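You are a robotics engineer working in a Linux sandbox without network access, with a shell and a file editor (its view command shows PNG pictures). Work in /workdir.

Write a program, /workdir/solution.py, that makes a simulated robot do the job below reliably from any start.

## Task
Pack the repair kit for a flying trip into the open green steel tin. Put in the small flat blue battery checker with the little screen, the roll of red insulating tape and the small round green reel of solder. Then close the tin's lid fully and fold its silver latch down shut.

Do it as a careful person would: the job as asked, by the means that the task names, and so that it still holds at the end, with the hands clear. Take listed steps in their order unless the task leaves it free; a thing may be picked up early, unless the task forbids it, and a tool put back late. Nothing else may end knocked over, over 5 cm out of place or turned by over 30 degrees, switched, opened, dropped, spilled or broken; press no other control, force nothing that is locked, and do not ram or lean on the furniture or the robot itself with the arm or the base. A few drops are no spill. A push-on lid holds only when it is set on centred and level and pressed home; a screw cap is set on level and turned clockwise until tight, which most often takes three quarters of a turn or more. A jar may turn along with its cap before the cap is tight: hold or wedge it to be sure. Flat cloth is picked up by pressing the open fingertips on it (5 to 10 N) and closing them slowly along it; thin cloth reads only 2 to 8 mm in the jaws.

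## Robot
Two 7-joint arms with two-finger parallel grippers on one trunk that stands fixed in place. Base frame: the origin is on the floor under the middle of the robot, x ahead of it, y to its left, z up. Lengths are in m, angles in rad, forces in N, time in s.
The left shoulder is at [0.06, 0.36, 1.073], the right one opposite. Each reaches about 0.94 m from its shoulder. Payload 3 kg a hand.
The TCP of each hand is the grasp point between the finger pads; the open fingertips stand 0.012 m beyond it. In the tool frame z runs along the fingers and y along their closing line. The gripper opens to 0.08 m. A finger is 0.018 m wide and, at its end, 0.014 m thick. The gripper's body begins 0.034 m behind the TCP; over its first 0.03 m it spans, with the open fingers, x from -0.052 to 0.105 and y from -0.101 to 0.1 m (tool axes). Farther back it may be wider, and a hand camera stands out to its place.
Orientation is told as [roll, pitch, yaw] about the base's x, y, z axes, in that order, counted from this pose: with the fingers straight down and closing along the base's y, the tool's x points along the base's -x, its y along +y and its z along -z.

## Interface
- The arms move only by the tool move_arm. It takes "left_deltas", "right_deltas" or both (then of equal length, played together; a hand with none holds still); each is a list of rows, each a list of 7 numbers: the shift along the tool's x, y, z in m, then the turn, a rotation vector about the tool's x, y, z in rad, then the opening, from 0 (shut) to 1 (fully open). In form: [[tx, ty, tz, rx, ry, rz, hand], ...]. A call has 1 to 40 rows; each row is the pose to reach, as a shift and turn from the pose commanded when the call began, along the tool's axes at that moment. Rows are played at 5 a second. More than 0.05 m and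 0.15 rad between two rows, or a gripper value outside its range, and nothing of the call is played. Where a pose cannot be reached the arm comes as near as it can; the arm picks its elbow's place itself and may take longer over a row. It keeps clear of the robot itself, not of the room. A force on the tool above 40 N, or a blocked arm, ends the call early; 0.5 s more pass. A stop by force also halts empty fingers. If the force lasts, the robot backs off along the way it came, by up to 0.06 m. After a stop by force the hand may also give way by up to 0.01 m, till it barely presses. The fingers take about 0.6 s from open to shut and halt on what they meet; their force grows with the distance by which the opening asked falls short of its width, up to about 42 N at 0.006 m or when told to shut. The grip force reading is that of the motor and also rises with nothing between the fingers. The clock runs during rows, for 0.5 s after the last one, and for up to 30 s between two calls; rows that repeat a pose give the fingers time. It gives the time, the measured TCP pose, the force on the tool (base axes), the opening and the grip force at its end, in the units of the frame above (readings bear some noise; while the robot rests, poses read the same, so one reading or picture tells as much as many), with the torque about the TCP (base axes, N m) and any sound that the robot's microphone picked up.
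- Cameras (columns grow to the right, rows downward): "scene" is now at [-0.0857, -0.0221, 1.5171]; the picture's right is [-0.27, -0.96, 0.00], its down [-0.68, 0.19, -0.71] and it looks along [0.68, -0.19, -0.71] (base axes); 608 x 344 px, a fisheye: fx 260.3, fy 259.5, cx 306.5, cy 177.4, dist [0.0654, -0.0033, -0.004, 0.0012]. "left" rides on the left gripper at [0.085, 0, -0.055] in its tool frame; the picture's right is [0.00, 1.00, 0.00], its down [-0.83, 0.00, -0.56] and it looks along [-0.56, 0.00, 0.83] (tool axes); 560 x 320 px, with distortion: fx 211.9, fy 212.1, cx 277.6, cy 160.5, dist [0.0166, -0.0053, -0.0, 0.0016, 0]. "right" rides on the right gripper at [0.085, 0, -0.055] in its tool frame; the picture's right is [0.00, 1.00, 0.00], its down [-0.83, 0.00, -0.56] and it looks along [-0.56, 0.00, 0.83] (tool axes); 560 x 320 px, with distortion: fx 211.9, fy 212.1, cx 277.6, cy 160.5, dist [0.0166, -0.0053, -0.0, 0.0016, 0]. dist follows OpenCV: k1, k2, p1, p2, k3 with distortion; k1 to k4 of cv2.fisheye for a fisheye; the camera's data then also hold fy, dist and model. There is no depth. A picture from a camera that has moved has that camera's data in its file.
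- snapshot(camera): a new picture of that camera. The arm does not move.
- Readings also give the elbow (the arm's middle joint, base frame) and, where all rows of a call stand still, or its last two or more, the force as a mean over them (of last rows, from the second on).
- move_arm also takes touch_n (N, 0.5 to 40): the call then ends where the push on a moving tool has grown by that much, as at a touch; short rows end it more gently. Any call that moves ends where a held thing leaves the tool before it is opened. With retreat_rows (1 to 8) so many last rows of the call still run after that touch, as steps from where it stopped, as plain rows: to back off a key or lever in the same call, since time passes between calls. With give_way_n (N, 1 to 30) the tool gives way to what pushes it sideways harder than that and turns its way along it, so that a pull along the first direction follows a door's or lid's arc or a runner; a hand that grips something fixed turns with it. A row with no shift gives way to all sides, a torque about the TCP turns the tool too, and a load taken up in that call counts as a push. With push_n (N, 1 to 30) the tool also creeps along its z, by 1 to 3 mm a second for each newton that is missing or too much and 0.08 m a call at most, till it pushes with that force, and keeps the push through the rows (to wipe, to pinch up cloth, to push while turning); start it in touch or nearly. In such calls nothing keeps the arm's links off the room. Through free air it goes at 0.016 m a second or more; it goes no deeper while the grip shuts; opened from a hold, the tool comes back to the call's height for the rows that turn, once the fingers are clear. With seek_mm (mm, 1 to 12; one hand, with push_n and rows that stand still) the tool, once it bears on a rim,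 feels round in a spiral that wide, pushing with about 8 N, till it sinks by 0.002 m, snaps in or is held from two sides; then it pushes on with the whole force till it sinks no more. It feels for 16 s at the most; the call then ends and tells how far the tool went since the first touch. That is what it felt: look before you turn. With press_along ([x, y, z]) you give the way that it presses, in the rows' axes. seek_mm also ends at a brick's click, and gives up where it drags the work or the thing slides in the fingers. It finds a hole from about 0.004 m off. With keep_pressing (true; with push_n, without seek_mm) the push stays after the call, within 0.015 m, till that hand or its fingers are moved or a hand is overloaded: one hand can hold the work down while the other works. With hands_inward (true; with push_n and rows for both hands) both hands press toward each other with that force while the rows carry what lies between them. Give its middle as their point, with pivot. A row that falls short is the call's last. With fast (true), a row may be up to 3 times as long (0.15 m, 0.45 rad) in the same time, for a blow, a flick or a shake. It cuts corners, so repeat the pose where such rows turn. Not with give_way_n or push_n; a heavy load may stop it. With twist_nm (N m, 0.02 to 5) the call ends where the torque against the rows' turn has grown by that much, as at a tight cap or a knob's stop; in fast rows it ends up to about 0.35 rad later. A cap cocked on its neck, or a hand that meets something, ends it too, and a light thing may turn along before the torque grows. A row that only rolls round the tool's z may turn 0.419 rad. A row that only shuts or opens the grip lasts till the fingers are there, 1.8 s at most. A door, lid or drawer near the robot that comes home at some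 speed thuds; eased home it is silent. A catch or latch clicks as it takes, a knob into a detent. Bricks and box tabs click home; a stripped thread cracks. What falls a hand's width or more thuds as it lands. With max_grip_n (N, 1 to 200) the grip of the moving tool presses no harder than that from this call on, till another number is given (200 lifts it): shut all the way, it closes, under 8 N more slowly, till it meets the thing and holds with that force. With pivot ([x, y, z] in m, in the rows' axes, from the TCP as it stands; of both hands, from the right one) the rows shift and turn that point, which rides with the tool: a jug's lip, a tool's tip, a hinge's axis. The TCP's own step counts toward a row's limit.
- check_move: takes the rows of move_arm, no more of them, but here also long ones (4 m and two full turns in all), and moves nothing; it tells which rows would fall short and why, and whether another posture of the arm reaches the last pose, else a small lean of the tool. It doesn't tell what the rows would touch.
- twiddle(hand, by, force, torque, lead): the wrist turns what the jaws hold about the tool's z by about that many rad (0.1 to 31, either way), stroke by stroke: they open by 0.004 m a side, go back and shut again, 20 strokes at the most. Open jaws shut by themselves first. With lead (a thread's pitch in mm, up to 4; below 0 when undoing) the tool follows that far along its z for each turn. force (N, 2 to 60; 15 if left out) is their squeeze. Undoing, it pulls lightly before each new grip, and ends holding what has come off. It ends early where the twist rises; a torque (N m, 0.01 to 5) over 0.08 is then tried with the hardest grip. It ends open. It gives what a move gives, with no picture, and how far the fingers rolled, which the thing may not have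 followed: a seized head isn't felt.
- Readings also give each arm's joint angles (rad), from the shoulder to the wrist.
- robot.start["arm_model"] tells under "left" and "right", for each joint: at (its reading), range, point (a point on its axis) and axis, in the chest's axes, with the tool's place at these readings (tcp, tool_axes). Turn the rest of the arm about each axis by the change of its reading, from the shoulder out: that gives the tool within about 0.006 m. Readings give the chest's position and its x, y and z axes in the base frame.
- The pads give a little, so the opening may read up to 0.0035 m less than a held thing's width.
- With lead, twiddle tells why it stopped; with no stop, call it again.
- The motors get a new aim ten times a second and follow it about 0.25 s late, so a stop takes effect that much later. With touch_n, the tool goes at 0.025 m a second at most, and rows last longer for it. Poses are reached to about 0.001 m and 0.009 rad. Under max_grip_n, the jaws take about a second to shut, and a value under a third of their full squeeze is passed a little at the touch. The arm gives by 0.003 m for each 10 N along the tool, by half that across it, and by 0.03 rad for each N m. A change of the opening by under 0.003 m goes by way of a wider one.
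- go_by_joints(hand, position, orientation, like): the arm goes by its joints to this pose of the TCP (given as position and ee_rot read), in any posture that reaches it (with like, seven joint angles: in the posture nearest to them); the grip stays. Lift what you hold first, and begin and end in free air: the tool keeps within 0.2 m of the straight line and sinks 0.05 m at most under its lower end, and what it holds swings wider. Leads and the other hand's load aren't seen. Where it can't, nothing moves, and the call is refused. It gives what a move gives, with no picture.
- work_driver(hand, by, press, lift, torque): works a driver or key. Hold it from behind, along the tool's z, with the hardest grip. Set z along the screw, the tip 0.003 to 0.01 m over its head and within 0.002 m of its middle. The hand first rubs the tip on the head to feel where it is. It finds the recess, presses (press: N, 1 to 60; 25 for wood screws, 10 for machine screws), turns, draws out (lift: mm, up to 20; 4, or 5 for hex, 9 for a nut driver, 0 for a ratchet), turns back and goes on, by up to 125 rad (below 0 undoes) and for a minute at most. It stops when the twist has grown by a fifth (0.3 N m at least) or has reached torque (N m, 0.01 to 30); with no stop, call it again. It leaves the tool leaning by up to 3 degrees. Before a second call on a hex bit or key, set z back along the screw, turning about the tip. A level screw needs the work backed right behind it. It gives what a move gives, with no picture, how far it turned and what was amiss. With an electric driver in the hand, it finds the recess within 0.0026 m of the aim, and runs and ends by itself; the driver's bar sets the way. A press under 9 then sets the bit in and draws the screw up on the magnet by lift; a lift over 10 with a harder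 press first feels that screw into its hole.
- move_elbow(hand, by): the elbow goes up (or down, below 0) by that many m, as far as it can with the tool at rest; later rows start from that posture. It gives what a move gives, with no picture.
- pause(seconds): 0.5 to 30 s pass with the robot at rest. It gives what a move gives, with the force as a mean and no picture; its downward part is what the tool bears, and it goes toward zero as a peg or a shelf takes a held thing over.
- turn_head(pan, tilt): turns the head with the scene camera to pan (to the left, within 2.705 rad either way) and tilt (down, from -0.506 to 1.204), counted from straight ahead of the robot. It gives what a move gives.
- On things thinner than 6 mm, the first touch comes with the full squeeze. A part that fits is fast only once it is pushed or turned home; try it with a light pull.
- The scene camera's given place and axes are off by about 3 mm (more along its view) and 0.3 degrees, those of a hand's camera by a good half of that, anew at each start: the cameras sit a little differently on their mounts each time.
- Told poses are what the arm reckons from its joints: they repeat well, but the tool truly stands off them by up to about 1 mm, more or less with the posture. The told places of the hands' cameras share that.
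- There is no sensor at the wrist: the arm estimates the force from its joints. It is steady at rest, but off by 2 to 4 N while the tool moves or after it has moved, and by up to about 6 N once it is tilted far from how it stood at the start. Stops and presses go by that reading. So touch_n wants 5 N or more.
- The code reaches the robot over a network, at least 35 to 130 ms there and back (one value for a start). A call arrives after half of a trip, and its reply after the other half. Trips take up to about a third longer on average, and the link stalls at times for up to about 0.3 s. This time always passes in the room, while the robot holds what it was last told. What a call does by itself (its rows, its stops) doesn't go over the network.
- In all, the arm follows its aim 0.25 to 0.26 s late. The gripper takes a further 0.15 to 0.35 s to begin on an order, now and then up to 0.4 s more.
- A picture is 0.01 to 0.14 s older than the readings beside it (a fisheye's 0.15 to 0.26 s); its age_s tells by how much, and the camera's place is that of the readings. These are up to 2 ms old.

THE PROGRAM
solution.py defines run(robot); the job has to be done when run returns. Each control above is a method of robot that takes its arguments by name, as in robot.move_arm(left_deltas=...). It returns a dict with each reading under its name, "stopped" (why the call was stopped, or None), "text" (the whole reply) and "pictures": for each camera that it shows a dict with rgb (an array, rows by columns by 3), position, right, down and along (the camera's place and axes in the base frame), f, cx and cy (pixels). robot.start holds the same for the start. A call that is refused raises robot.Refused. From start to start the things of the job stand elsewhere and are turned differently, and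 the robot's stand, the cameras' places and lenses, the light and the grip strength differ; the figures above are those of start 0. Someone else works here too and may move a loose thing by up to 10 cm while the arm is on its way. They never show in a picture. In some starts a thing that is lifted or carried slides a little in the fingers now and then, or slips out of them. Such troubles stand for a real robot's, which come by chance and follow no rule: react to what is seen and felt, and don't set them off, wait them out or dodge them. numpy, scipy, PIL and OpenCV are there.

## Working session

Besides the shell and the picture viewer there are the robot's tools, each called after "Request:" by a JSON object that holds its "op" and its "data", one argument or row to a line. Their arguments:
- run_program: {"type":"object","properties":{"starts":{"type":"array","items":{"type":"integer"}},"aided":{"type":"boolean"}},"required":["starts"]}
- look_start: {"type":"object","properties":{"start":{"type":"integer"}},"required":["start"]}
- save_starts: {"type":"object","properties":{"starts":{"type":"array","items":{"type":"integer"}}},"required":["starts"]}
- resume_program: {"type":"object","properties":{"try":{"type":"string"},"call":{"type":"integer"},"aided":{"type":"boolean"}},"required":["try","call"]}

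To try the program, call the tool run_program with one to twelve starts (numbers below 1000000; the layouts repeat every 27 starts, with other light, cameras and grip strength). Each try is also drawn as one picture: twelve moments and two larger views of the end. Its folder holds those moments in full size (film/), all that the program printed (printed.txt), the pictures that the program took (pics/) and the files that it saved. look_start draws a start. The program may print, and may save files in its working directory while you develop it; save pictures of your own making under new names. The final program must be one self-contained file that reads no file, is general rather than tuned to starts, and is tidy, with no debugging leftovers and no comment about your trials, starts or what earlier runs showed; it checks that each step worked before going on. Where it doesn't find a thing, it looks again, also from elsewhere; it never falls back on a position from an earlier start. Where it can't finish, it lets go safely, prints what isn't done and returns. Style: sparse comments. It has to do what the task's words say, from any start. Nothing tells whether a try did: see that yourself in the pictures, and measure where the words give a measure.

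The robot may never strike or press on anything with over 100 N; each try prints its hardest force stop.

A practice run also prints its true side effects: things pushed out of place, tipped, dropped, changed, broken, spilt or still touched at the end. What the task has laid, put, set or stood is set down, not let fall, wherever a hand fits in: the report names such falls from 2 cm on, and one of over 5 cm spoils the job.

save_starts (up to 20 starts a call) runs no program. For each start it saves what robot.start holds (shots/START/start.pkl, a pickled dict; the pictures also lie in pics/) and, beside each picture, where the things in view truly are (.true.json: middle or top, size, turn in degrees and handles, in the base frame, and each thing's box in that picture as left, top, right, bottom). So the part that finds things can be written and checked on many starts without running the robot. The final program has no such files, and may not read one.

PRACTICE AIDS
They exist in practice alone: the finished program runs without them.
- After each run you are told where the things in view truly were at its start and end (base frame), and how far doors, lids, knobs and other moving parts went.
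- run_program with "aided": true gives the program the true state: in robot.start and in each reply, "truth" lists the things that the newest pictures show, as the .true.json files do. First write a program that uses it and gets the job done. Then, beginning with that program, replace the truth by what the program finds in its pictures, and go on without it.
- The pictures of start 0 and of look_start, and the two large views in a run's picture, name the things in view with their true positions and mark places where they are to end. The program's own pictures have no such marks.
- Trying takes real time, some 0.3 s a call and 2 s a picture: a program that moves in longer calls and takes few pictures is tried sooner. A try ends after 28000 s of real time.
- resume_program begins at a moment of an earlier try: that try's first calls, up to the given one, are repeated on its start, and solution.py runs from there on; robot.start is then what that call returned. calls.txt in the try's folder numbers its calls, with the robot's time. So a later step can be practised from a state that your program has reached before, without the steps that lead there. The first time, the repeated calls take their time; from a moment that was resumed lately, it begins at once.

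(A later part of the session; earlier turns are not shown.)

```bash
cd /workdir && cat src/c_plan.py
```

```text
# ---------------------------------------------------------------- planning

TIGHT = 0.0035
TRUNK = np.array([(-0.12, 0, z, 0.1) for z in (1.0, 1.2, 1.4, 1.55)])
CAMERA_AT, CAMERA_AIM = np.array([0.085, 0, -0.055]), unit([-0.45, 0, 0.89])
GRASP_HEIGHT = {"checker": 0.018, "tape": 0.016, "reel": 0.016}
APPROACH, HIGHEST_FALL = 0.1, 0.044
JOINT_WEIGHTS = np.array([1, 1.5, 1, 1.2, 0.6, 0.6, 0.3])


def opening_for(name):
    return min(0.08, SIZES[name][0] + 0.022)


def thing_spheres(name, place):
    """Centres of spheres of 0.01 m radius round the outline of a thing that lies at place (x, y, z, yaw)."""
    width, length, height = SIZES[name]
    if name == "checker":
        flat = grid((0.01 - width / 2, width / 2 - 0.01), (0.01 - length / 2, 0, length / 2 - 0.01))
    else:
        flat = (width / 2 - 0.01) * turn(2, np.arange(8) * np.pi / 4)[:, :2, 0]
    return place[:3] + np.c_[flat, np.full(len(flat), 0.01)] @ turn(2, place[3]).T


class Space:
    """What one arm has to keep clear of: the bench, the tin, loose things and the rest of the robot."""

    def __init__(self, arm, tin, things, others):
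        self.arm, self.tin, self.things = arm, tin, things
        centres, radii = others
        self.others = np.vstack([np.c_[centres, radii][radii > 0.02], TRUNK])

    def _gap(self, centres, radii, tin, with_latch):
        index = np.arange(len(radii))
        finger, link = index < 2 * len(FINGER_SPHERES), index >= 2 * len(FINGER_SPHERES) + len(HAND_SPHERES)
        tin = tin or self.tin
        # The camera's stalk may come down onto the rim.
        gap = tin.distance(centres, with_latch) + np.select([radii < 0.006, link], [TIGHT, -0.007], 0)
        gap = np.minimum(gap, centres[..., 2] - tin.origin[2] - np.select([finger, link], [-0.003, 0.07], 0.012))
        for name, place in self.things.items():
            half = np.array(SIZES[name]) / 2
            gap = np.minimum(gap, box_distance((centres - place[:3]) @ turn(2, place[3]), half * EZ, half))
        return (gap - radii).min(-1)

    def tool_gap(self, poses, width, tin=None, with_latch=True):
        return self._gap(*tool_spheres(poses[..., :3], axes_of(poses), width), tin, with_latch)

    def gap(self, q, width, tin=None, with_latch=True, load=None):
        centres, radii = self.arm.spheres(q, width)
        big = radii > 0.02
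        own, other = centres[..., big, :], self.others[:, :3]
        squares = (own ** 2).sum(-1)[..., None] + (other ** 2).sum(-1) - 2 * own @ other.T
        robot = (np.sqrt(np.maximum(squares, 0)) - self.others[:, 3]).min(-1) - radii[big]
        gap = np.minimum(self._gap(centres, radii, tin, with_latch), robot.min(-1) - 0.02)
        if load is not None:
            p, R = self.arm.pose(q)
            gap = np.minimum(gap, self.tin.distance(p[..., None, :] + load @ transposed(R)).min(-1) - 0.01)
        return gap

    def postures(self, poses, width, need, tin=None, with_latch=True):
        """Clear postures for the poses: joint angles, pose index and awkwardness."""
        usable = np.flatnonzero(self.tool_gap(poses, width, tin, with_latch) > need)
        q, index = self.arm.postures(poses[usable])
        # One posture for each pose and band of elbow places is enough.
        side = np.sign(q[:, 4]) * np.round(self.arm.swivel(q) / rad(15))
        awkward = self.awkwardness(q)
        order = np.argsort(awkward)
        keep = order[np.unique((index * 64 + side)[order], return_index=True)[1]]
        gap = self.gap(q[keep], width, tin, with_latch)
        keep = keep[gap > need]
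        return q[keep], usable[index[keep]], awkward[keep]

    def awkwardness(self, q):
        return 0.5 * self.arm.swivel(q) ** 2 + 2 * np.maximum(0.35 - self.arm.slack(q), 0) + 0.1 * np.abs(q[..., 2])

    def sees(self, eyes, target, radius=0.025):
        rim = target + radius * np.array([EX, -EX, EY, -EY])
        return ~self.tin.hides(eyes[:, None], rim).any(-1)

    def passable(self, q, keys, width, need, load=None):
        path, ok = self.arm.follow(q[None], between(np.array(keys), [4] * (len(keys) - 1))[None])
        return bool(ok[0] and (self.gap(path[0, 1:], width, load=load) > need).all())

    def route(self, start, goal, width, load=None, bench=None):
        """The cost and the postures of a way through free air, over the bench where that can be; or None."""
        arm, floor, rng = self.arm, self.tin.origin[2], np.random.default_rng(0)
        ends, roomy = np.array([start, goal]), 0.035 if load is None else 0.022
        end_gaps, end_places = np.minimum(self.gap(ends, width, load=load), roomy), arm.pose(ends)[0]
        reach, lowest = np.hypot(*end_places[:, :2].T).max() + 0.06, min(end_places[:, 2].min(), floor + 0.16) - 0.01

        def clear(q, spare=0.0):
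            away = np.abs(q[:, None] - ends).max(-1)
            need = np.minimum((end_gaps - 0.003 + 0.03 * away).min(-1), roomy) + spare
            p, R = arm.pose(q)
            tame = (np.hypot(p[:, 0], p[:, 1]) < reach) & (p[:, 2] > lowest) & (R[:, 2, 2] < -0.35)
            return tame & (self.gap(q, width, load=load) > need)

        def joined(a, b):
            return clear(np.linspace(a, b, int(np.abs(b - a).max() / 0.03) + 3)[1:-1]).all()

        def cost(a, b):
            p = arm.pose(np.linspace(a, b, 5))[0]
            dear = 1 + 2 * np.maximum(p[..., 2] - floor - 0.2, 0) + (6 * bench.off_bench(p) if bench else 0)
            length = np.linalg.norm(np.diff(p, axis=0), axis=-1).sum(0)
            return 0.08 + length * dear.mean(0) + 0.1 * np.linalg.norm((b - a) * JOINT_WEIGHTS, axis=-1)

        if joined(start, goal) and not (bench and bench.off_bench(arm.pose(np.linspace(*ends, 5))[0]).any()):
            return cost(start, goal), [goal]
        share = np.clip(rng.uniform(-0.3, 1.3, (700, 1)), 0, 1)
        q = start + share * (goal - start) + rng.normal(size=(700, 7)) * rng.uniform(0, 0.35, (700, 1))
        poses = pose_of(*arm.pose(q))
        poses[:, :3] = end_places[0] + share * (end_places[1] - end_places[0]) + rng.uniform(0, 0.28, (700, 1)) * EZ
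        poses[:, :2] += rng.normal(size=(700, 2)) * rng.uniform(0, 0.15, (700, 1))
        poses[:, 3:5] *= rng.uniform(0.3, 1, (700, 1))
        q = arm.follow(q, poses[:, None])[0][:, 0]
        q = q[arm.slack(q) > 0.08]
        nodes = np.vstack([ends, q[clear(q, 0.003)][:300]])
        apart = np.linalg.norm((nodes[:, None] - nodes) * JOINT_WEIGHTS, axis=-1)
        near = (apart.argsort(1).argsort(1) < 12) | (rng.uniform(size=apart.shape) < 0.01)
        near[:2] = True
        i, j = np.nonzero(np.triu(near | near.T, 1))
        fine = clear((nodes[i] + nodes[j]) / 2)
        graph = np.zeros(apart.shape)
        graph[i[fine], j[fine]] = cost(nodes[i[fine]], nodes[j[fine]])
        proven = set()
        for _ in range(150):
            total, before = dijkstra(graph, directed=False, indices=1, return_predecessors=True)
            if not np.isfinite(total[0]):
                break
            chain = [0]
            while chain[-1] != 1:
                chain.append(before[chain[-1]])
            for edge in {tuple(sorted(pair)) for pair in zip(chain, chain[1:])} - proven:
                if not joined(*nodes[list(edge)]):
                    graph[edge] = 0
                    break
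                proven.add(edge)
            else:
                return total[0], list(nodes[chain[1:]])
        return None


class Plan:
    def __init__(self, **fields):
        self.__dict__.update(fields)


def in_batches(cost, size=150, most=2400):
    """Indices of the cheapest options first; later batches also sample the dearer ones."""
    order = np.argsort(cost)
    order = spread(order[np.isfinite(cost[order])], size, most - size)
    return (order[i:i + size] for i in range(0, len(order), size))


def grasp_poses(name, place):
    """Poses that take a thing between the pads, and their costs."""
    pitches = rad([-20, -10, 0, 10, 20, 30, 38])
    if name == "checker":
        side, skew, shift, pitch = grid((-1, 1), rad([-12, 0, 12]), (-0.022, -0.008, 0, 0.012, 0.025), pitches).T
        yaw = place[3] + side * np.pi / 2 + skew
        cost = 4 * np.abs(skew) + 25 * np.abs(shift)
    else:
        yaw, shift, pitch = grid(rad(np.arange(0, 360, 15)), [0], pitches).T
        cost = 0 * shift
    at = place[:3] - shift[:, None] * turn(2, yaw)[:, :, 0] + GRASP_HEIGHT[name] * EZ
    return np.c_[at, 0 * yaw, pitch, yaw], cost + 1.2 * np.abs(pitch)


def tin_target(tin, name, pile):
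    """Poses that let a thing go deep in the tin; the hand fits only with its camera outside the front wall."""
    rest = pile[2] - tin.origin[2] + GRASP_HEIGHT[name]
    heights = max(rest + 0.003, 0.052) + np.array([0, 0.004, 0.008, 0.012, 0.016, 0.021, 0.027])
    roll, pitch, wall, z = grid(rad([-8, -4, 0, 4, 8]), rad(np.arange(-24, 10, 3)), (0.04, 0.046, 0.052, 0.058), heights).T
    poses = np.c_[0 * z, 0 * z, z, roll, pitch, np.full(len(z), np.pi / 2 + tin.yaw)]
    R, depth = tin.axes.T @ axes_of(poses), TIN_H - z
    x = R[:, 0, 2] * (0.034 + np.maximum(depth, 0.034)) / 2
    y = -TIN_Y + (wall - depth * R[:, 2, 0]) / -R[:, 1, 0]
    poses[:, :3] = tin.world(np.c_[x, y, z])
    ways_out = np.c_[0 * z, np.tan(np.minimum(pitch, 0)), 1 + 0 * z] @ tin.axes.T
    cost = np.abs(pitch) + 4 * np.abs(roll) + (5 if pile[2] - tin.origin[2] < 0.01 else 30) * np.abs(y - tin.local(pile)[1])
    return Plan(poses=poses, ways_out=ways_out, cost=cost, rest=pile[2], rim=tin.origin[2] + TIN_H, tilt_cost=0.7)


def bench_target(bench, name, place):
    """Poses that set a thing down at a place on the bench."""
    poses, cost = grasp_poses(name, place)
    keep = (np.linalg.norm(poses[:, :2] - place[:2], axis=-1) < 0.001) & (np.abs(poses[:, 4]) < rad(35))
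    if name == "checker":
        keep &= np.abs(np.cos(poses[:, 5] - place[3])) < 0.01
    poses = shifted(poses[keep], 0.002 * EZ)
    cost = cost[keep] + bench.crowding(poses, opening_for(name))
    return Plan(poses=poses, ways_out=np.tile(EZ, (len(poses), 1)), cost=cost, rest=place[2], rim=place[2] + TIN_H,
                tilt_cost=30.0)


def risen(poses, ways, z):
    return shifted(poses, ways * (z - poses[:, 2])[:, None])


def spread(order, head, tail):
    """The first few of a ranking and a thinning sample of the rest."""
    if len(order) <= head + tail:
        return order
    return order[np.unique(np.r_[np.arange(head), np.geomspace(head, len(order) - 1, tail).astype(int)])]


def plan_entries(space, name, target):
    """The target's poses that this arm can go down to, each with a posture."""
    arm, width = space.arm, opening_for(name)
    above = risen(target.poses, target.ways_out, target.rim + 0.045)
    reachable = np.unique(arm.postures(above, 0.15)[1])
    q, index, awkward = space.postures(target.poses[reachable], width, TIGHT)
    index = reachable[index]
    cost = target.cost[index] + awkward
    keep = spread(np.argsort(cost + 80 * target.poses[index, 2]), 300, 500)
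    path, ok = arm.follow(q[keep], between(np.stack([target.poses, above], 1)[index[keep]], [4]))
    keep = spread(keep[ok & (space.gap(path, width) > TIGHT).all(-1)], 30, 120)
    return Plan(q=q[keep], poses=target.poses[index[keep]], ways_out=target.ways_out[index[keep]], cost=cost[keep],
                rest=target.rest, rim=target.rim, tilt_cost=target.tilt_cost)


def plan_grasps(space, bench, name, place):
    """The grasps that this arm can take while its camera sees the thing, with the postures that hover before them."""
    width = opening_for(name)
    poses, cost = grasp_poses(name, place)
    hovers = backed(poses, APPROACH)
    fine = space.tool_gap(hovers, width) > 0.008
    fine &= space.sees(hovers[:, :3] + axes_of(hovers) @ CAMERA_AT, place[:3] + 0.02 * EZ)
    poses, cost = poses[fine], cost[fine] + bench.crowding(poses[fine], width)
    q, index, awkward = space.postures(poses, width, TIGHT + 0.002)
    keep = spread(np.argsort(cost[index] + awkward), 150, 350)
    poses, cost = poses[index[keep]], cost[index[keep]] + awkward[keep]
    path, ok = space.arm.follow(q[keep], between(np.stack([poses, backed(poses, APPROACH)], 1), [3]))
    ok &= (space.gap(path, width) > [TIGHT, TIGHT, TIGHT, 0.008]).all(-1)
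    return poses[ok], path[ok, -1], cost[ok]


def plan_carry(space, bench, name, place, entries):
    """The cheapest way for this arm to take a thing to one of the entries, or None."""
    arm, tin, width = space.arm, space.tin, opening_for(name)
    grasps, hovers, grasp_cost = plan_grasps(space, bench, name, place) if len(entries.q) else ([], [], [])
    if not len(grasps):
        return None
    # The closing jaws turn the thing square to them.
    load = np.array([thing_spheres(name, np.r_[place[:3], yaw + np.pi / 2]) for yaw in grasps[:, 5]])
    load = (load - grasps[:, None, :3]) @ axes_of(grasps)
    r, g = grid(np.arange(len(entries.q)), np.arange(len(grasps))).astype(int).T
    held = entries.poses[r, None, :3] + load[g] @ transposed(axes_of(entries.poses))[r]
    drop, fall = held[..., 2].min(-1) - 0.01 - entries.rest, held[..., 2].mean(-1) - 0.01 - entries.rest
    cost = entries.cost[r] + grasp_cost[g] + entries.tilt_cost * np.abs(grasps[g, 4] - entries.poses[r, 4])
    cost += 30 * fall + 150 * np.maximum(fall - 0.031, 0) + 25 * drop
    rank = cost + 0.4 * np.linalg.norm((hovers[g] - entries.q[r]) * JOINT_WEIGHTS, axis=-1)
    fine = np.flatnonzero((drop > 0) & (fall < HIGHEST_FALL))
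    fine = fine[tin.distance(held[fine]).min(-1) > 0.01 + TIGHT]
    fine = spread(fine[np.argsort(rank[fine])], 100, 300)
    r, g, drop, fall, cost = (v[fine] for v in (r, g, drop, fall, cost))

    goals = entries.poses[r]
    above = risen(goals, entries.ways_out[r], entries.rim + goals[:, 2] - drop - entries.rest + 0.03)
    path, ok = arm.follow(entries.q[r], between(np.stack([goals, above], 1), [5]))
    ok &= (space.gap(path, width, load=load[g, None]) > np.r_[[TIGHT] * 5, 0.007]).all(-1)
    best, tried = None, []
    for k in np.flatnonzero(ok):
        ends = np.array([hovers[g[k]], path[k, -1]])
        if any(np.abs((ends - other) * JOINT_WEIGHTS).max() < 0.3 for other in tried):
            continue
        tried.append(ends)
        way = space.route(*ends, width, load[g[k]], bench)
        if way:
            best = cheapest([best, Plan(side=arm.side, cost=cost[k] + 1.5 * way[0], start=ends[0], grasp=grasps[g[k]],
                                        load=load[g[k]], way=way[1], above=above[k], goal=goals[k], fall=fall[k],
                                        drop=drop[k], spot=None)])
        if len(tried) >= (3 if best else 8):
            break
    return best


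def cheapest(plans):
    return min(filter(None, plans), key=lambda plan: plan.cost, default=None)


def reach_cost(space, poses, width):
    """For each pose, how awkward it is to reach; without end where it cannot be done."""
    _, index, awkward = space.postures(poses.reshape(-1, 6), width, TIGHT)
    cost = np.full(poses.size // 6, np.inf)
    np.minimum.at(cost, index, awkward)
    return cost.reshape(poses.shape[:-1])


def plan_relay(spaces, bench, name, place, entries, limit):
    """A carry to a bare spot from which the thing goes into the tin for less than the limit, or None."""
    tin, things, width = spaces[0].tin, spaces[0].things, opening_for(name)
    spots = tin.origin + grid(*[np.arange(-0.48, 0.49, 0.04)] * 2, [0])
    room = np.minimum(bench.free(spots, things), tin.distance(spots + 0.02 * EZ) - 0.01)
    spots, room = spots[room > 0.052], room[room > 0.052]
    poses = np.zeros((len(spots), 16, 6))
    poses[..., :3], poses[..., 4:] = spots[:, None] + 0.02 * EZ, grid((0, 0.3), tin.yaw + np.arange(8) * np.pi / 4)
    reach = [np.sort(reach_cost(space, poses, width))[:, :3].mean(-1) for space in spaces]
    firsts = [i for i, space in enumerate(spaces) if len(plan_grasps(space, bench, name, place)[0])]
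    seconds = [j for j in (0, 1) if len(entries[j].q)]
    remote = 2 * np.linalg.norm(spots - tin.world([0, -0.15, 0]), axis=-1) + 10 * np.maximum(0.08 - room, 0)
    turns = (0, 1, -1, 2) if name == "checker" else (0,)
    options = [(reach[i][k] + reach[j][k] + entries[j].cost.min() + remote[k] + 0.15 * abs(n), i, j, k, n)
               for i in firsts for j in seconds for k in range(len(spots)) for n in turns]
    tried, best = [], None
    for cost, i, j, k, n in sorted(options):
        if not np.isfinite(cost) or len(tried) > (3 if best else 12):
            break
        if any((i, j, n) == other and np.linalg.norm(spots[k] - at) < 0.07 for other, at in tried):
            continue
        tried.append(((i, j, n), spots[k]))
        spot = np.r_[spots[k], tin.yaw + n * np.pi / 4]
        onward = plan_carry(spaces[j], bench, name, spot, entries[j])
        if onward and onward.cost < limit:
            plan = plan_carry(spaces[i], bench, name, place, plan_entries(spaces[i], name, bench_target(bench, name, spot)))
            if plan:
                plan.spot, plan.cost = spot, onward.cost + 0.5 * plan.cost
                best = cheapest([best, plan])
    return best


PRESS_WIDTH = {"checker": 0.0, "tape": 0.036, "reel": 0.0}


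def plan_drag(space, bench, name, place):
    """A way to draw a thing out of a tight place with the fingertips pressed on its top, or None."""
    tin, width = space.tin, PRESS_WIDTH[name]
    length, heading = grid((0.05, 0.08, 0.11), rad(np.arange(0, 360, 20))).T
    shifts = length[:, None] * turn(2, heading)[:, :, 0]
    track = place[:3] + shifts[:, None] * np.linspace(0, 1, 6)[:, None]
    room = np.minimum(bench.free(track, space.things), tin.distance(track + 0.01 * EZ))
    open_air = np.minimum(tin.distance(track[:, -1] + 0.05 * EZ), tin.distance(track[:, -1] + 0.25 * EZ))
    shift_cost = 20 * np.maximum(0.15 - open_air, 0) + 30 * np.maximum(0.07 - room[:, -1], 0) + 3 * length
    shift_cost[room[:, 1:].min(-1) < min(room[0, 0] - 0.002, 0.045)] = np.inf
    rolls = (0,) if width else rad([-12, 0, 12])
    angles = grid(rolls, rad([-20, -10, 0, 15, 30]), rad(np.arange(0, 360, 15)))
    top = place[:3] + turn(2, place[3]) @ ([0, -0.006, 0.02] if name == "checker" else [0, 0, SIZES[name][2]])
    poses = np.c_[np.tile(top, (len(angles), 1)), angles]
    poses = shifted(backed(poses, 0.012), 0.009 * np.abs(np.sin(angles[:, 1:2])) * EZ)
    q, index, awkward = space.postures(poses, width, TIGHT + 0.002)
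    a, b = grid(np.arange(len(q)), np.arange(len(shifts))).astype(int).T
    cost = (awkward + np.abs(poses[index, 3:5]) @ [3, 1.5] + bench.crowding(poses[index], width))[a] + shift_cost[b]
    for batch in in_batches(cost):
        press = poses[index[a[batch]]]
        end = shifted(press, shifts[b[batch]])
        keys = np.stack([backed(press, 0.08), press, end, backed(end, 0.08)], 1)
        back, ok_back = space.arm.follow(q[a[batch]], between(keys[:, 1::-1], [3]))
        path, ok = space.arm.follow(q[a[batch]], between(keys[:, 1:], [4, 3]))
        ok &= ok_back & (space.gap(np.concatenate([back, path], 1), width) > TIGHT).all(-1)
        if ok.any():
            k = ok.argmax()
            return Plan(side=space.arm.side, cost=cost[batch[k]], keys=keys[k], start=back[k, -1])
    return None


def plan_view(space, target, distances, q_now, steepness=1.0, avoid=()):
    """Postures, best first, from which the hand's camera sees a point."""
    pitch, yaw, far = grid(rad([-35, -20, -5, 10, 25]), rad(np.arange(0, 360, 20)), distances).T
    poses = np.c_[np.zeros((len(yaw), 4)), pitch, yaw]
    R = axes_of(poses)
    eyes = target - far[:, None] * (R @ CAMERA_AIM)
    poses[:, :3] = eyes - R @ CAMERA_AT
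    slant = np.arccos(-(R @ CAMERA_AIM)[:, 2])
    cost = steepness * slant + 3 * (far - min(distances))
    for eye in avoid:
        cost += 12 * np.maximum(0.2 - np.linalg.norm(eyes - eye, axis=-1), 0)
    fine = space.sees(eyes, target) & (poses[:, 2] > space.tin.origin[2] + 0.16)
    q, index, awkward = space.postures(poses[fine], 0.08, 0.03)
    cost = cost[fine][index] + awkward + 0.12 * np.abs(q - q_now).sum(-1)
    order = np.argsort(cost)
    return q[order], cost[order]


LATCH_GRIP = np.array([0, -0.033, 0.008])
LID_STEPS = np.linspace(0, 1, 11)


def lid_poses(tin, flip, roll, pitch_open, pitch_shut, steps=LID_STEPS):
    """Poses that pinch the latch by its edges while the lid swings shut; the latch swivels between the pads."""
    places = np.array([tin.hinged(tin.lid * (1 - s), tin.latch).on_latch(LATCH_GRIP) for s in steps])
    poses = np.zeros((len(flip), len(steps), 6))
    poses[..., :3] = places
    lean = pitch_open[:, None] + (pitch_shut - pitch_open)[:, None] * steps
    poses[..., 3] = roll[:, None]
    poses[..., 4] = lean * flip[:, None]
    poses[..., 5] = tin.yaw + flip[:, None] * np.pi / 2
    return poses


def plan_lid(space):
    arm, tin = space.arm, space.tin
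    options = grid((1, -1), rad([-14, -7, 0, 7, 14]), rad(np.arange(-60, 61, 15)), rad([-60, -45, -30, -15, 0, 15]))
    poses = lid_poses(tin, *options.T)
    shut = tin.hinged(0, tin.latch)
    fine = space.tool_gap(poses[:, -1], 0.056, shut, False) > 0.005
    options, poses = options[fine], poses[fine]
    q, index, awkward = space.postures(poses[:, 0], 0.07, 0.005, with_latch=False)
    _, roll, first, last = options[index].T
    # Turning the hand along with the lid lessens the slip between the pads.
    cost = awkward + 6 * np.abs(roll) + 0.4 * (last - first) + 0.6 * np.abs(last + 0.3) + 0.4 * np.abs(first)
    for batch in in_batches(cost):
        swing = poses[index[batch]]
        leave = shifted(swing[:, -1:], 0.04 * EZ)
        path, ok = arm.follow(q[batch], np.concatenate([swing, leave], 1))
        back, ok_back = arm.follow(q[batch], np.stack([backed(swing[:, 0], d) for d in (0.03, 0.06)], 1))
        ok &= ok_back
        batch, path, back = batch[ok], path[ok], back[ok]
        ok = (space.gap(back, 0.07, with_latch=False) > [0.005, 0.012]).all(-1)
        for t, s in enumerate(np.r_[LID_STEPS, 1]):
            ok &= space.gap(path[:, t], 0.056, tin.hinged(tin.lid * (1 - s), tin.latch), False) > 0.005
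        if ok.any():
            batch, path, back = batch[ok], path[ok], back[ok]
            total = cost[batch] + space.awkwardness(path).max(-1)
            k = total.argmin()
            return Plan(side=arm.side, cost=total[k], start=back[k, -1], grip=options[index[batch[k]]][:, None])
    return None


LATCH_FACE = -TIN_Y - 0.009
FOLD_STEPS = (3, 2, 2, 2)


def fold_poses(tin, roll, pitch, yaw, low):
    """Poses that take the shut fingertips down onto the latch and then press it against the front wall."""
    poses = np.zeros((len(yaw), 5, 6))
    poses[..., 3:] = np.c_[roll, pitch, yaw][:, None]
    tips = grid((-0.009, 0.009), (-0.012, 0.012), (0.012,)) @ transposed(axes_of(poses[:, 0]))
    lead = np.c_[tips[..., 0].mean(-1), tips[..., 1].max(-1), tips[..., 2].min(-1)]
    track = np.array([(0, -0.021, 0.08), (0, -0.021, 0.03), (0, -0.017, 0.005), (0, -0.01, 0), (0, 0, 0)])
    poses[..., :3] = tin.world(track + (np.c_[0 * low, 0 * low + LATCH_FACE, low] - lead)[:, None])
    poses[..., 5] += tin.yaw
    return poses


def plan_fold(space):
    arm, tin = space.arm, space.tin
    yaws = rad([-130, -110, -90, -70, -50, 50, 70, 90, 110, 130])
    options = grid(rad([-20, -10, 0, 10, 20]), rad(np.arange(-40, 41, 10)), yaws, (0.097, 0.102, 0.107))
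    keys = fold_poses(tin, *options.T)
    q, index, awkward = space.postures(keys[:, -1], 0.0, TIGHT, with_latch=False)
    lean = axes_of(keys[index, 0])[:, :, 2] @ tin.axes
    roll, _, yaw, low = options[index].T
    cost = awkward + 2 * np.abs(lean[:, 1] - 0.25) + 1.5 * np.abs(roll) + np.abs(np.cos(yaw)) + 60 * (low - 0.097)
    for batch in in_batches(cost):
        path, ok = arm.follow(q[batch], between(keys[index[batch], ::-1], FOLD_STEPS[::-1]))
        batch, path = batch[ok], path[ok]
        ok = (space.gap(path, 0.0, with_latch=False) > TIGHT).all(-1) & (space.gap(path[:, -1], 0.0) > 0.008)
        if ok.any():
            batch, path = batch[ok], path[ok]
            total = cost[batch] + space.awkwardness(path).max(-1)
            k = total.argmin()
            return Plan(side=arm.side, cost=total[k], start=path[k, -1], grip=options[index[batch[k]]][:, None])
    return None
```

```bash
cd /workdir && cat src/d_see.py
```

```text
# ---------------------------------------------------------------- seeing

BENCH_TINT = np.array([0.14, -0.13])


def ramp(v, low, high):
    return np.clip((v - low) / (high - low), 0, 1)


def chroma(rgb):
    rgb = np.maximum(rgb, 0) + 4
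    return np.log(rgb[..., (0, 2)] / rgb[..., 1:2])


def likeness(kind, tone):
    """How well colours, as log red/green and blue/green against the bench's, suit a kind of thing."""
    a, b = tone[..., 0], tone[..., 1]
    green = -(a + b) / 2
    if kind == "tin":
        return ramp(green, 0.05, 0.16) * ramp(a, 0.06, -0.08)
    if kind == "reel":
        return ramp(green, 0.15, 0.28) * ramp(b - a, 0.15, 0.35)
    if kind == "tape":
        return ramp(a, 0.4, 0.7) * ramp(b, -0.5, -0.3)
    if kind == "port":
        return ramp(b, -0.2, -0.5) * ramp(a, 0.5, 0.3)
    return ramp(b - a, 0.25, 0.45) * ramp(b, 0.03, 0.12)


class View:
    """One picture with its camera, and which of its pixels the robot itself covers."""

    def __init__(self, picture, spheres, tint):
        self.eye = np.array(picture["position"], float)
        self.axes = np.array([picture[key] for key in ("right", "down", "along")], float).T
        self.focal = np.array([picture["f"], picture.get("fy", picture["f"])])
        self.middle = np.array([picture["cx"], picture["cy"]]) - 0.5
        self.dist = np.array(picture.get("dist", np.zeros(5)), float)
        self.fisheye = picture.get("model") == "fisheye"
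        self.rgb = np.asarray(picture["rgb"], np.float32)
        self.rays = self._rays()
        self.covered = self._covered(*spheres)
        smooth = cv2.GaussianBlur(self.rgb, (0, 0), 0.8)
        self.light, tone = smooth.mean(-1), chroma(smooth)
        self.tint, self.bench_light = self._bench_colour(tone, tint)
        self.tone = tone - self.tint
        self.green = likeness("tin", self.tone)[..., None].astype(np.float32)

    def _rays(self):
        height, width = self.rgb.shape[:2]
        lens = np.array([[self.focal[0], 0, self.middle[0]], [0, self.focal[1], self.middle[1]], [0, 0, 1]])
        pixels = grid(np.arange(height), np.arange(width))[:, None, ::-1].copy()
        flat = (cv2.fisheye if self.fisheye else cv2).undistortPoints(pixels, lens, self.dist).reshape(height, width, 2)
        return (unit(np.dstack([flat, np.ones((height, width))])) @ self.axes.T).astype(np.float32)

    def _covered(self, centres, radii):
        far = np.linalg.norm(centres - self.eye, axis=-1)
        apart = far > radii + 0.035
        cone = np.cos(np.arcsin(radii[apart] / far[apart]) + 0.012)
        coarse = (self.rays[::4, ::4] @ unit(centres[apart] - self.eye).T > cone).any(-1)
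        covered = cv2.resize(coarse.astype(np.uint8), self.rgb.shape[1::-1], interpolation=cv2.INTER_NEAREST) > 0
        return covered | (self.rays @ self.axes[:, 2] < np.cos(rad(62)))

    def _bench_colour(self, tone, tint):
        """The commonest dark colour near the last known one."""
        dark = (self.light > 15) & (self.light < 95) & ~self.covered
        tones, lights, found = tone[dark][::5], self.light[dark][::5], tint
        for _ in range(6):
            weights = np.exp(-((tones - found) ** 2).sum(-1) / (2 * 0.05 ** 2))
            if weights.sum() < 600:
                return tint, 50.0
            found = weights @ tones / weights.sum()
        return found, weights @ lights / weights.sum()

    def pixels(self, P):
        x, y, z = np.moveaxis((P - self.eye) @ self.axes, -1, 0)
        k, r = self.dist, np.hypot(x, y) + 1e-9
        if self.fisheye:
            t = np.arctan2(r, z)
            r_out = t * np.polyval([*k[::-1], 1], t * t)
        else:
            t = np.minimum(r / np.maximum(z, 1e-6), 2.0)
            r_out = t * np.polyval([k[4], k[1], k[0], 1], t * t)
        return self.middle + self.focal * np.stack([x, y], -1) * (r_out / r)[..., None]

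    def sample(self, image, P, tin=None):
        """The image's values at these points, and which of the points can be seen."""
        uv = np.round(self.pixels(P)).astype(int)
        u, v = np.moveaxis(np.clip(uv, 0, np.array(self.light.shape[::-1]) - 1), -1, 0)
        seen = (u == uv[..., 0]) & (v == uv[..., 1]) & ~self.covered[v, u]
        return image[v, u], seen & ~tin.hides(self.eye, P) if tin else seen

    def outside(self, rays, corners):
        """The angle by which rays miss a convex body; below zero where they meet it."""
        d = (corners - self.eye) @ self.axes
        d[:, 2] = np.maximum(d[:, 2], 0.005)
        hull = d[cv2.convexHull((d[:, :2] / d[:, 2:]).astype(np.float32), returnPoints=False)[:, 0]]
        sides = unit(np.cross(np.roll(hull, -1, 0), hull)) @ self.axes.T
        return (sides.astype(np.float32) @ rays.T).max(0)


class Patch:
    """The pixels of a view on and round a model, about a cell apart."""

    def __init__(self, view, image, bodies, cell, margin, tin=None):
        self.view = view
        corners = np.vstack(bodies)
        self.far = np.linalg.norm(corners.mean(0) - view.eye)
        stride = max(1, int(cell * view.focal[0] / self.far))
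        self.soft = (0.35 + 0.25 * stride) / view.focal[0]
        if stride > 1:
            image = cv2.GaussianBlur(image, (0, 0), 0.4 * stride).reshape(image.shape)
        rays = view.rays[::stride, ::stride].reshape(-1, 3)
        toward = unit(corners - view.eye)
        axis = unit(toward.mean(0))
        near = np.flatnonzero(rays @ axis > np.cos(np.arccos((toward @ axis).min()) + margin / self.far))
        near = near[np.min([view.outside(rays[near], body) for body in bodies], 0) < margin / self.far]
        keep = ~view.covered[::stride, ::stride].ravel()[near]
        if tin:
            keep &= ~tin.hides(view.eye, view.eye + rays[near] * (corners[:, 2].mean() - view.eye[2]) / rays[near, 2:])
        self.share = keep.mean() * view.sample(view.light, corners)[1].mean() if len(near) else 0.0
        self.rays = rays[near[keep]]
        self.values = image[::stride, ::stride].reshape(len(rays), -1)[near[keep]]

    def layers(self, parts):
        """How much of each pixel shows the background and each of the parts, painted in order."""
        layers, rest = [], 1.0
        for corners in parts[::-1]:
            cover = 0.5 - 0.5 * np.tanh(self.view.outside(self.rays, corners) / (2 * self.soft))
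            layers.append(cover * rest)
            rest = rest * (1 - cover)
        return np.stack([rest] + layers[::-1], -1)

    def paint(self, parts, colours=None):
        """The parts' colours that match the picture best, what is left over, and a weight for each pixel."""
        layers, weights = self.layers(parts), np.ones(len(self.rays))
        fixed = colours is not None
        tolerance = 0.5 if fixed else 0.5 * self.view.bench_light
        for _ in range(1 if fixed else 3):
            if not fixed:
                A = layers.T * weights
                colours = np.linalg.solve(A @ layers + 0.1 * np.eye(len(A)), A @ self.values + 0.1 * self.values.mean(0))
            rest = self.values - layers @ colours
            weights = 1 / (1 + (rest ** 2).mean(-1) / tolerance ** 2)
        return colours, rest, weights / tolerance ** 2


def align(patches, model, place, steps, rounds, colours=None):
    """Move a model's place, in the coordinates with a step other than zero, till it matches the patches."""
    free = np.diag(steps)[np.flatnonzero(steps)]
    for _ in range(rounds):
        parts, nudged = model(place), [model(place + 0.3 * step) for step in free]
        H, g = 0.3 * np.eye(len(free)), np.zeros(len(free))
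        for patch in patches:
            paints, rest, weights = patch.paint(parts, colours)
            J = np.stack([patch.layers(other) @ paints - patch.values + rest for other in nudged]) / 0.3
            weighted = (J * weights[:, None]).reshape(len(free), -1)
            H += weighted @ J.reshape(len(free), -1).T
            g += weighted @ rest.ravel()
        move = 1.5 * np.linalg.solve(H, g)
        place = place + move / max(1, np.abs(move).max() / 6) @ free
        if np.abs(move).max() < 0.05:
            break
    return place


def block(x, y, z):
    return grid(x, y, z)


def drum(radius, heights):
    ring = 1.006 * radius * turn(2, np.arange(16) * np.pi / 8)[:, :, 0]
    return np.vstack([ring + z * EZ for z in heights])


# Each thing's whole body first, then its top and what is on that, with their usual colours.
LOOKS = {
    "checker": [(block((-0.031, 0.031), (-0.044, 0.044), (0, 0.019)), (20, 30, 45)),
                (block((-0.031, 0.031), (-0.044, 0.044), [0.019]), (50, 75, 100)),
                (block((-0.026, 0.026), (-0.039, -0.031), [0.019]), (115, 130, 145)),
                (block((-0.024, 0.024), (-0.024, 0.002), [0.02]), (160, 180, 160)),
                (block((-0.0105, 0.0105), (0.021, 0.035), (0.02, 0.026)), (170, 135, 55))],
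    "tape": [(drum(0.031, (0, 0.019)), (70, 10, 10)), (drum(0.031, [0.019]), (150, 40, 35)),
             (drum(0.021, [0.019]), (170, 125, 100)), (drum(0.016, [0.019]), (18, 14, 10))],
    "reel": [(drum(0.024, (0, 0.022)), (45, 60, 50)), (drum(0.024, [0.022]), (50, 105, 75))],
}
BENCH_RGB = (46, 40, 35)
TIN_BODY = block((-TIN_X, TIN_X), (-TIN_Y, TIN_Y), (0, TIN_H))
TIN_LID = block((-TIN_X, TIN_X), (-0.132, 0), (-0.001, 0.002))
TIN_COLOURS = np.array([[0.0], [1.0], [1.0]])
CELL = 0.004
MAP = CELL * grid(np.arange(-25, 290), np.arange(-290, 290)).reshape(315, 580, 2)
IN_REACH = (np.hypot(MAP[..., 0] - 0.06, np.abs(MAP[..., 1]) - 0.36) < 0.95) & (np.hypot(*MAP.T).T > 0.3)


def plane(z):
    return np.dstack([MAP, np.full(MAP.shape[:2], z)])


def peaks(score, least, apart, count):
    """The map's cells with the highest scores."""
    top = (score == ndimage.maximum_filter(score, int(2 * apart / CELL) + 1)) & (score > least) & IN_REACH
    return [tuple(cell) for cell in np.argwhere(top)[np.argsort(-score[top])[:count]]]


def tin_model(place):
    tin = Tin(*place)
    return [tin.world(TIN_BODY), tin.on_lid(TIN_LID)]


def tin_patches(views, place, cell, margin):
    patches = [Patch(view, view.green, tin_model(place), cell, margin) for view in views]
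    return [patch for patch in patches if len(patch.rays) > 60]


def tin_match(patches, place):
    """The overlap of the model's outline with what is green."""
    both = either = 1e-6
    for patch in patches:
        model = patch.layers(tin_model(place)) @ TIN_COLOURS
        both, either = both + np.minimum(model, patch.values).sum(), either + np.maximum(model, patch.values).sum()
    return both / either if patches else 0.0


def fit_tin(views, place, level=False, swing=False):
    """The place (x, y, z, yaw, lid angle) that suits the views best near the one given, and the match."""
    steps = np.array([0.002, 0.002, 0.002 * level, 0.02, 0.03 * swing])
    for cell, margin in ((0.01, 0.04), (0.005, 0.02), (0.003, 0.012)):
        patches = tin_patches(views, place, cell, margin)
        place = align(patches, tin_model, place, steps * cell / 0.005, 8, TIN_COLOURS)
    return place, tin_match(patches, place)


def find_tin(views, bench, lid=LID_OPEN):
    green, seen = np.array([view.sample(view.green[..., 0], plane(bench + 0.08)) for view in views]).swapaxes(0, 1)
    score = ndimage.gaussian_filter((green * seen).sum(0) / np.maximum(seen.sum(0), 1), 0.04 / CELL)
    found = []
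    for cell in peaks(score, 0.2, 0.07, 3):
        starts = [np.array([*MAP[cell], bench, yaw, lid]) for yaw in rad(np.arange(0, 360, 20))]
        patches = tin_patches(views, starts[0] * [1, 1, 1, 1, 0], 0.018, 0.2)
        for start in starts:
            place = align(patches, tin_model, start, np.array([0.007, 0.007, 0, 0.05, 0]), 6, TIN_COLOURS)
            found.append((tin_match(patches, place), place))
        if max(match for match, _ in found) > 0.7:
            break
    best = sorted(found, key=lambda pair: -pair[0])[:3]
    return max((fit_tin(views, place, level=len(views) > 1) for _, place in best), key=lambda pair: pair[1],
               default=(None, 0.0))


def thing_model(name):
    return lambda place: [place[:3] + part @ turn(2, place[3]).T for part, _ in LOOKS[name]]


def template(name, yaw):
    """The thing on the bench as seen from above, at the map's scale."""
    half = int((np.abs(LOOKS[name][0][0] @ turn(2, yaw).T).max() + 0.008) / CELL)
    image = np.full((8 * half + 4, 8 * half + 4, 3), BENCH_RGB, np.float32)
    for part, colour in LOOKS[name]:
        corners = (part @ turn(2, yaw).T)[:, 1::-1] * 4 / CELL + 4 * half + 1.5
        cv2.fillConvexPoly(image, cv2.convexHull(np.round(corners).astype(np.int32)), colour)
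    return cv2.GaussianBlur(cv2.resize(image, None, fx=0.25, fy=0.25, interpolation=cv2.INTER_AREA), (0, 0), 0.6)


def contrasts(image):
    """Colours with their differences stressed over their brightness."""
    return (image - 0.6 * image.mean(-1, keepdims=True)).astype(np.float32)


def spot(view, name, z, tin, region):
    """Places in a region of the map where the view looks most like the thing."""
    image, seen = view.sample(cv2.GaussianBlur(view.rgb, (0, 0), 0.6), plane(z + 0.02), tin)
    image = contrasts(np.where(seen[..., None], image, np.array(BENCH_RGB) * view.bench_light / 45))
    yaws = rad(np.arange(0, 360, 20)) if name == "checker" else [0.0]
    scores = []
    for yaw in yaws:
        pattern = contrasts(template(name, yaw))
        padded = cv2.copyMakeBorder(image, *[len(pattern) // 2] * 4, cv2.BORDER_REPLICATE)
        scores.append(cv2.matchTemplate(padded, pattern, cv2.TM_CCOEFF_NORMED))
    tone, _ = view.sample(view.tone, plane(z + 0.02))
    coloured = ndimage.uniform_filter(likeness(name, tone) * seen, 13) > 0.08
    best, score = np.argmax(scores, 0), np.max(scores, 0) * coloured * region
    return [(score[cell], np.array([*MAP[cell], z, yaws[best[cell]]])) for cell in peaks(score, 0.3, 0.025, 3)]


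def thing_match(patch, name, place):
    """How well shape and colours in the patch suit the thing, from 0 to 1."""
    parts, limit = thing_model(name)(place), patch.view.bench_light
    colours, rest, _ = patch.paint(parts)
    # The sides glint, so they do not count.
    counts = 1 - patch.layers(parts)[:, 1:2]
    rest, spread = (np.minimum(contrasts(v) ** 2, limit ** 2) for v in (rest, patch.values - patch.values.mean(0)))
    explained = 1 - (counts * rest).sum() / (counts * spread).sum()
    tone, light = chroma(colours) - patch.view.tint, colours.mean(-1)
    suits = likeness(name, tone[2]) * (1 - likeness(name, tone[0]))
    if name == "checker":
        suits *= 0.6 + 0.4 * likeness("port", tone[5]) * ramp(light[4] / max(light[2], 1), 1.15, 1.5)
    if name == "tape":
        suits *= ramp(colours[4, 0] / max(colours[2, 0], 1), 0.9, 0.7)
    return suits * ramp(explained, 0.35, 0.85)


def fit_thing(views, name, start, tin):
    """The place (x, y, z, yaw) of a thing near the one given, and the match; near views count most."""
    model, steps = thing_model(name), np.array([0.002, 0.002, 0, 0.05 * (name == "checker")])
    fits = [(start, 0.0, 0.1)]
    for view in views:
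        place = start
        for cell, margin in ((0.005, 0.022), (0.002, 0.011)):
            patch = Patch(view, view.rgb, model(place)[:1], cell, margin, tin)
            if patch.share < 0.5 or len(patch.rays) < 40:
                break
            place = align([patch], model, place, steps * cell / 0.004, 6)
        else:
            fits.append((place, thing_match(patch, name, place), (patch.share / patch.far) ** 2))
    places, matches, weights = map(np.array, zip(*fits))
    return np.average(places, 0, weights * matches ** 2 + 1e-9), np.average(matches, 0, weights)


def find_thing(views, name, z, tin, region=IN_REACH):
    """The best place for a thing that rests at height z, and its match."""
    spots = sorted((pair for view in views for pair in spot(view, name, z, tin, region)), key=lambda pair: -pair[0])
    fits = [(None, 0.0)]
    for i, (_, place) in enumerate(spots):
        if all(np.linalg.norm(place[:2] - other[:2]) > 0.02 for _, other in spots[:i]):
            fits.append(fit_thing(views, name, place, tin))
    return max(fits, key=lambda pair: pair[1])


def seen_in_tin(view, name, tin, z):
    """The share of a thing's top that shows in the tin by its colour, and the middle of that."""
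    points = tin.world(grid(np.arange(-0.106, 0.107, 0.002), np.arange(-0.062, 0.063, 0.002), [z]))
    values, seen = view.sample(likeness(name, view.tone), points, tin)
    shown = (values > 0.6) & seen
    width, length, _ = SIZES[name]
    return shown.sum() * 0.002 ** 2 / (width * length), points[shown].mean(0) if shown.any() else None


class Bench:
    """A map of the bench top: where it ends, where it is bare and where clutter stands."""

    def __init__(self, views, tin, things):
        self.z = tin.origin[2]
        points, votes, weight = plane(self.z), 0.0, 1e-6
        for view in views:
            a, b = view.tone[..., 0], view.tone[..., 1]
            light = view.light / view.bench_light
            plain = (np.abs(a + b) < 0.13) & (b - a > -0.13) & (b - a < 0.33) & (light > 0.42) & (light < 2)
            values, seen = view.sample(plain, points, tin)
            rays = unit(points - view.eye).reshape(-1, 3)
            for name, place in things.items():
                seen &= view.outside(rays, thing_model(name)(place)[0]).reshape(seen.shape) > 0.025
            seen = seen * (view.eye[2] - self.z) / np.linalg.norm(points - view.eye, axis=-1) ** 4
            votes, weight = votes + values * seen, weight + seen
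        plain, known = votes / weight, weight > 0.05
        for place in things.values():
            under = ~known & (np.linalg.norm(MAP - place[:2], axis=-1) < 0.085)
            plain[under], known[under] = 1, True
        bare = ndimage.median_filter((plain > 0.5) | ~known, 3) & known
        away = np.linalg.norm(MAP - tin.origin[:2], axis=-1)
        labels, _ = ndimage.label(ndimage.binary_opening(bare & (plain > 0.75) & (away < 0.7), iterations=7))
        cells = np.argwhere(np.isin(labels, labels[(away < 0.35) & (labels > 0)]) | (away < 0.06))
        top = np.zeros(bare.shape, np.uint8)
        cv2.fillConvexPoly(top, cv2.convexHull(cells[:, ::-1].astype(np.int32)), 1)
        self.inside = CELL * ndimage.distance_transform_edt(top)
        behind = MAP @ unit(tin.origin[:2]) > np.linalg.norm(tin.origin[:2]) + 0.1
        self.clutter = CELL * ndimage.distance_transform_edt(~(known & ~bare & ((self.inside > 0.012) | behind)))
        self.room = np.minimum(CELL * ndimage.distance_transform_edt(bare), self.inside)

    @staticmethod
    def at(values, P):
        cell = np.clip(np.round((P[..., :2] - MAP[0, 0]) / CELL).astype(int), 0, np.array(values.shape) - 1)
        return values[cell[..., 0], cell[..., 1]]

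    def off_bench(self, P):
        return ramp(self.at(self.inside, P), 0.05, 0.0)

    def free(self, P, things):
        """The distance from points to the bench's edge, to clutter and to these things."""
        gaps = [np.linalg.norm(P[..., :2] - place[:2], axis=-1) - SIZES[name][1] / 2 for name, place in things.items()]
        return np.min([self.at(self.room, P)] + gaps, 0)

    def crowding(self, poses, width):
        """A cost for the low parts of the hand that come over clutter."""
        centres, radii = tool_spheres(poses[..., :3], axes_of(poses), width)
        over = ramp(radii - self.at(self.clutter, centres), -0.006, 0.004)
        return (over * np.interp(centres[..., 2] - radii - self.z, (0.01, 0.03, 0.08), (6, 2, 0))).max(-1)
```

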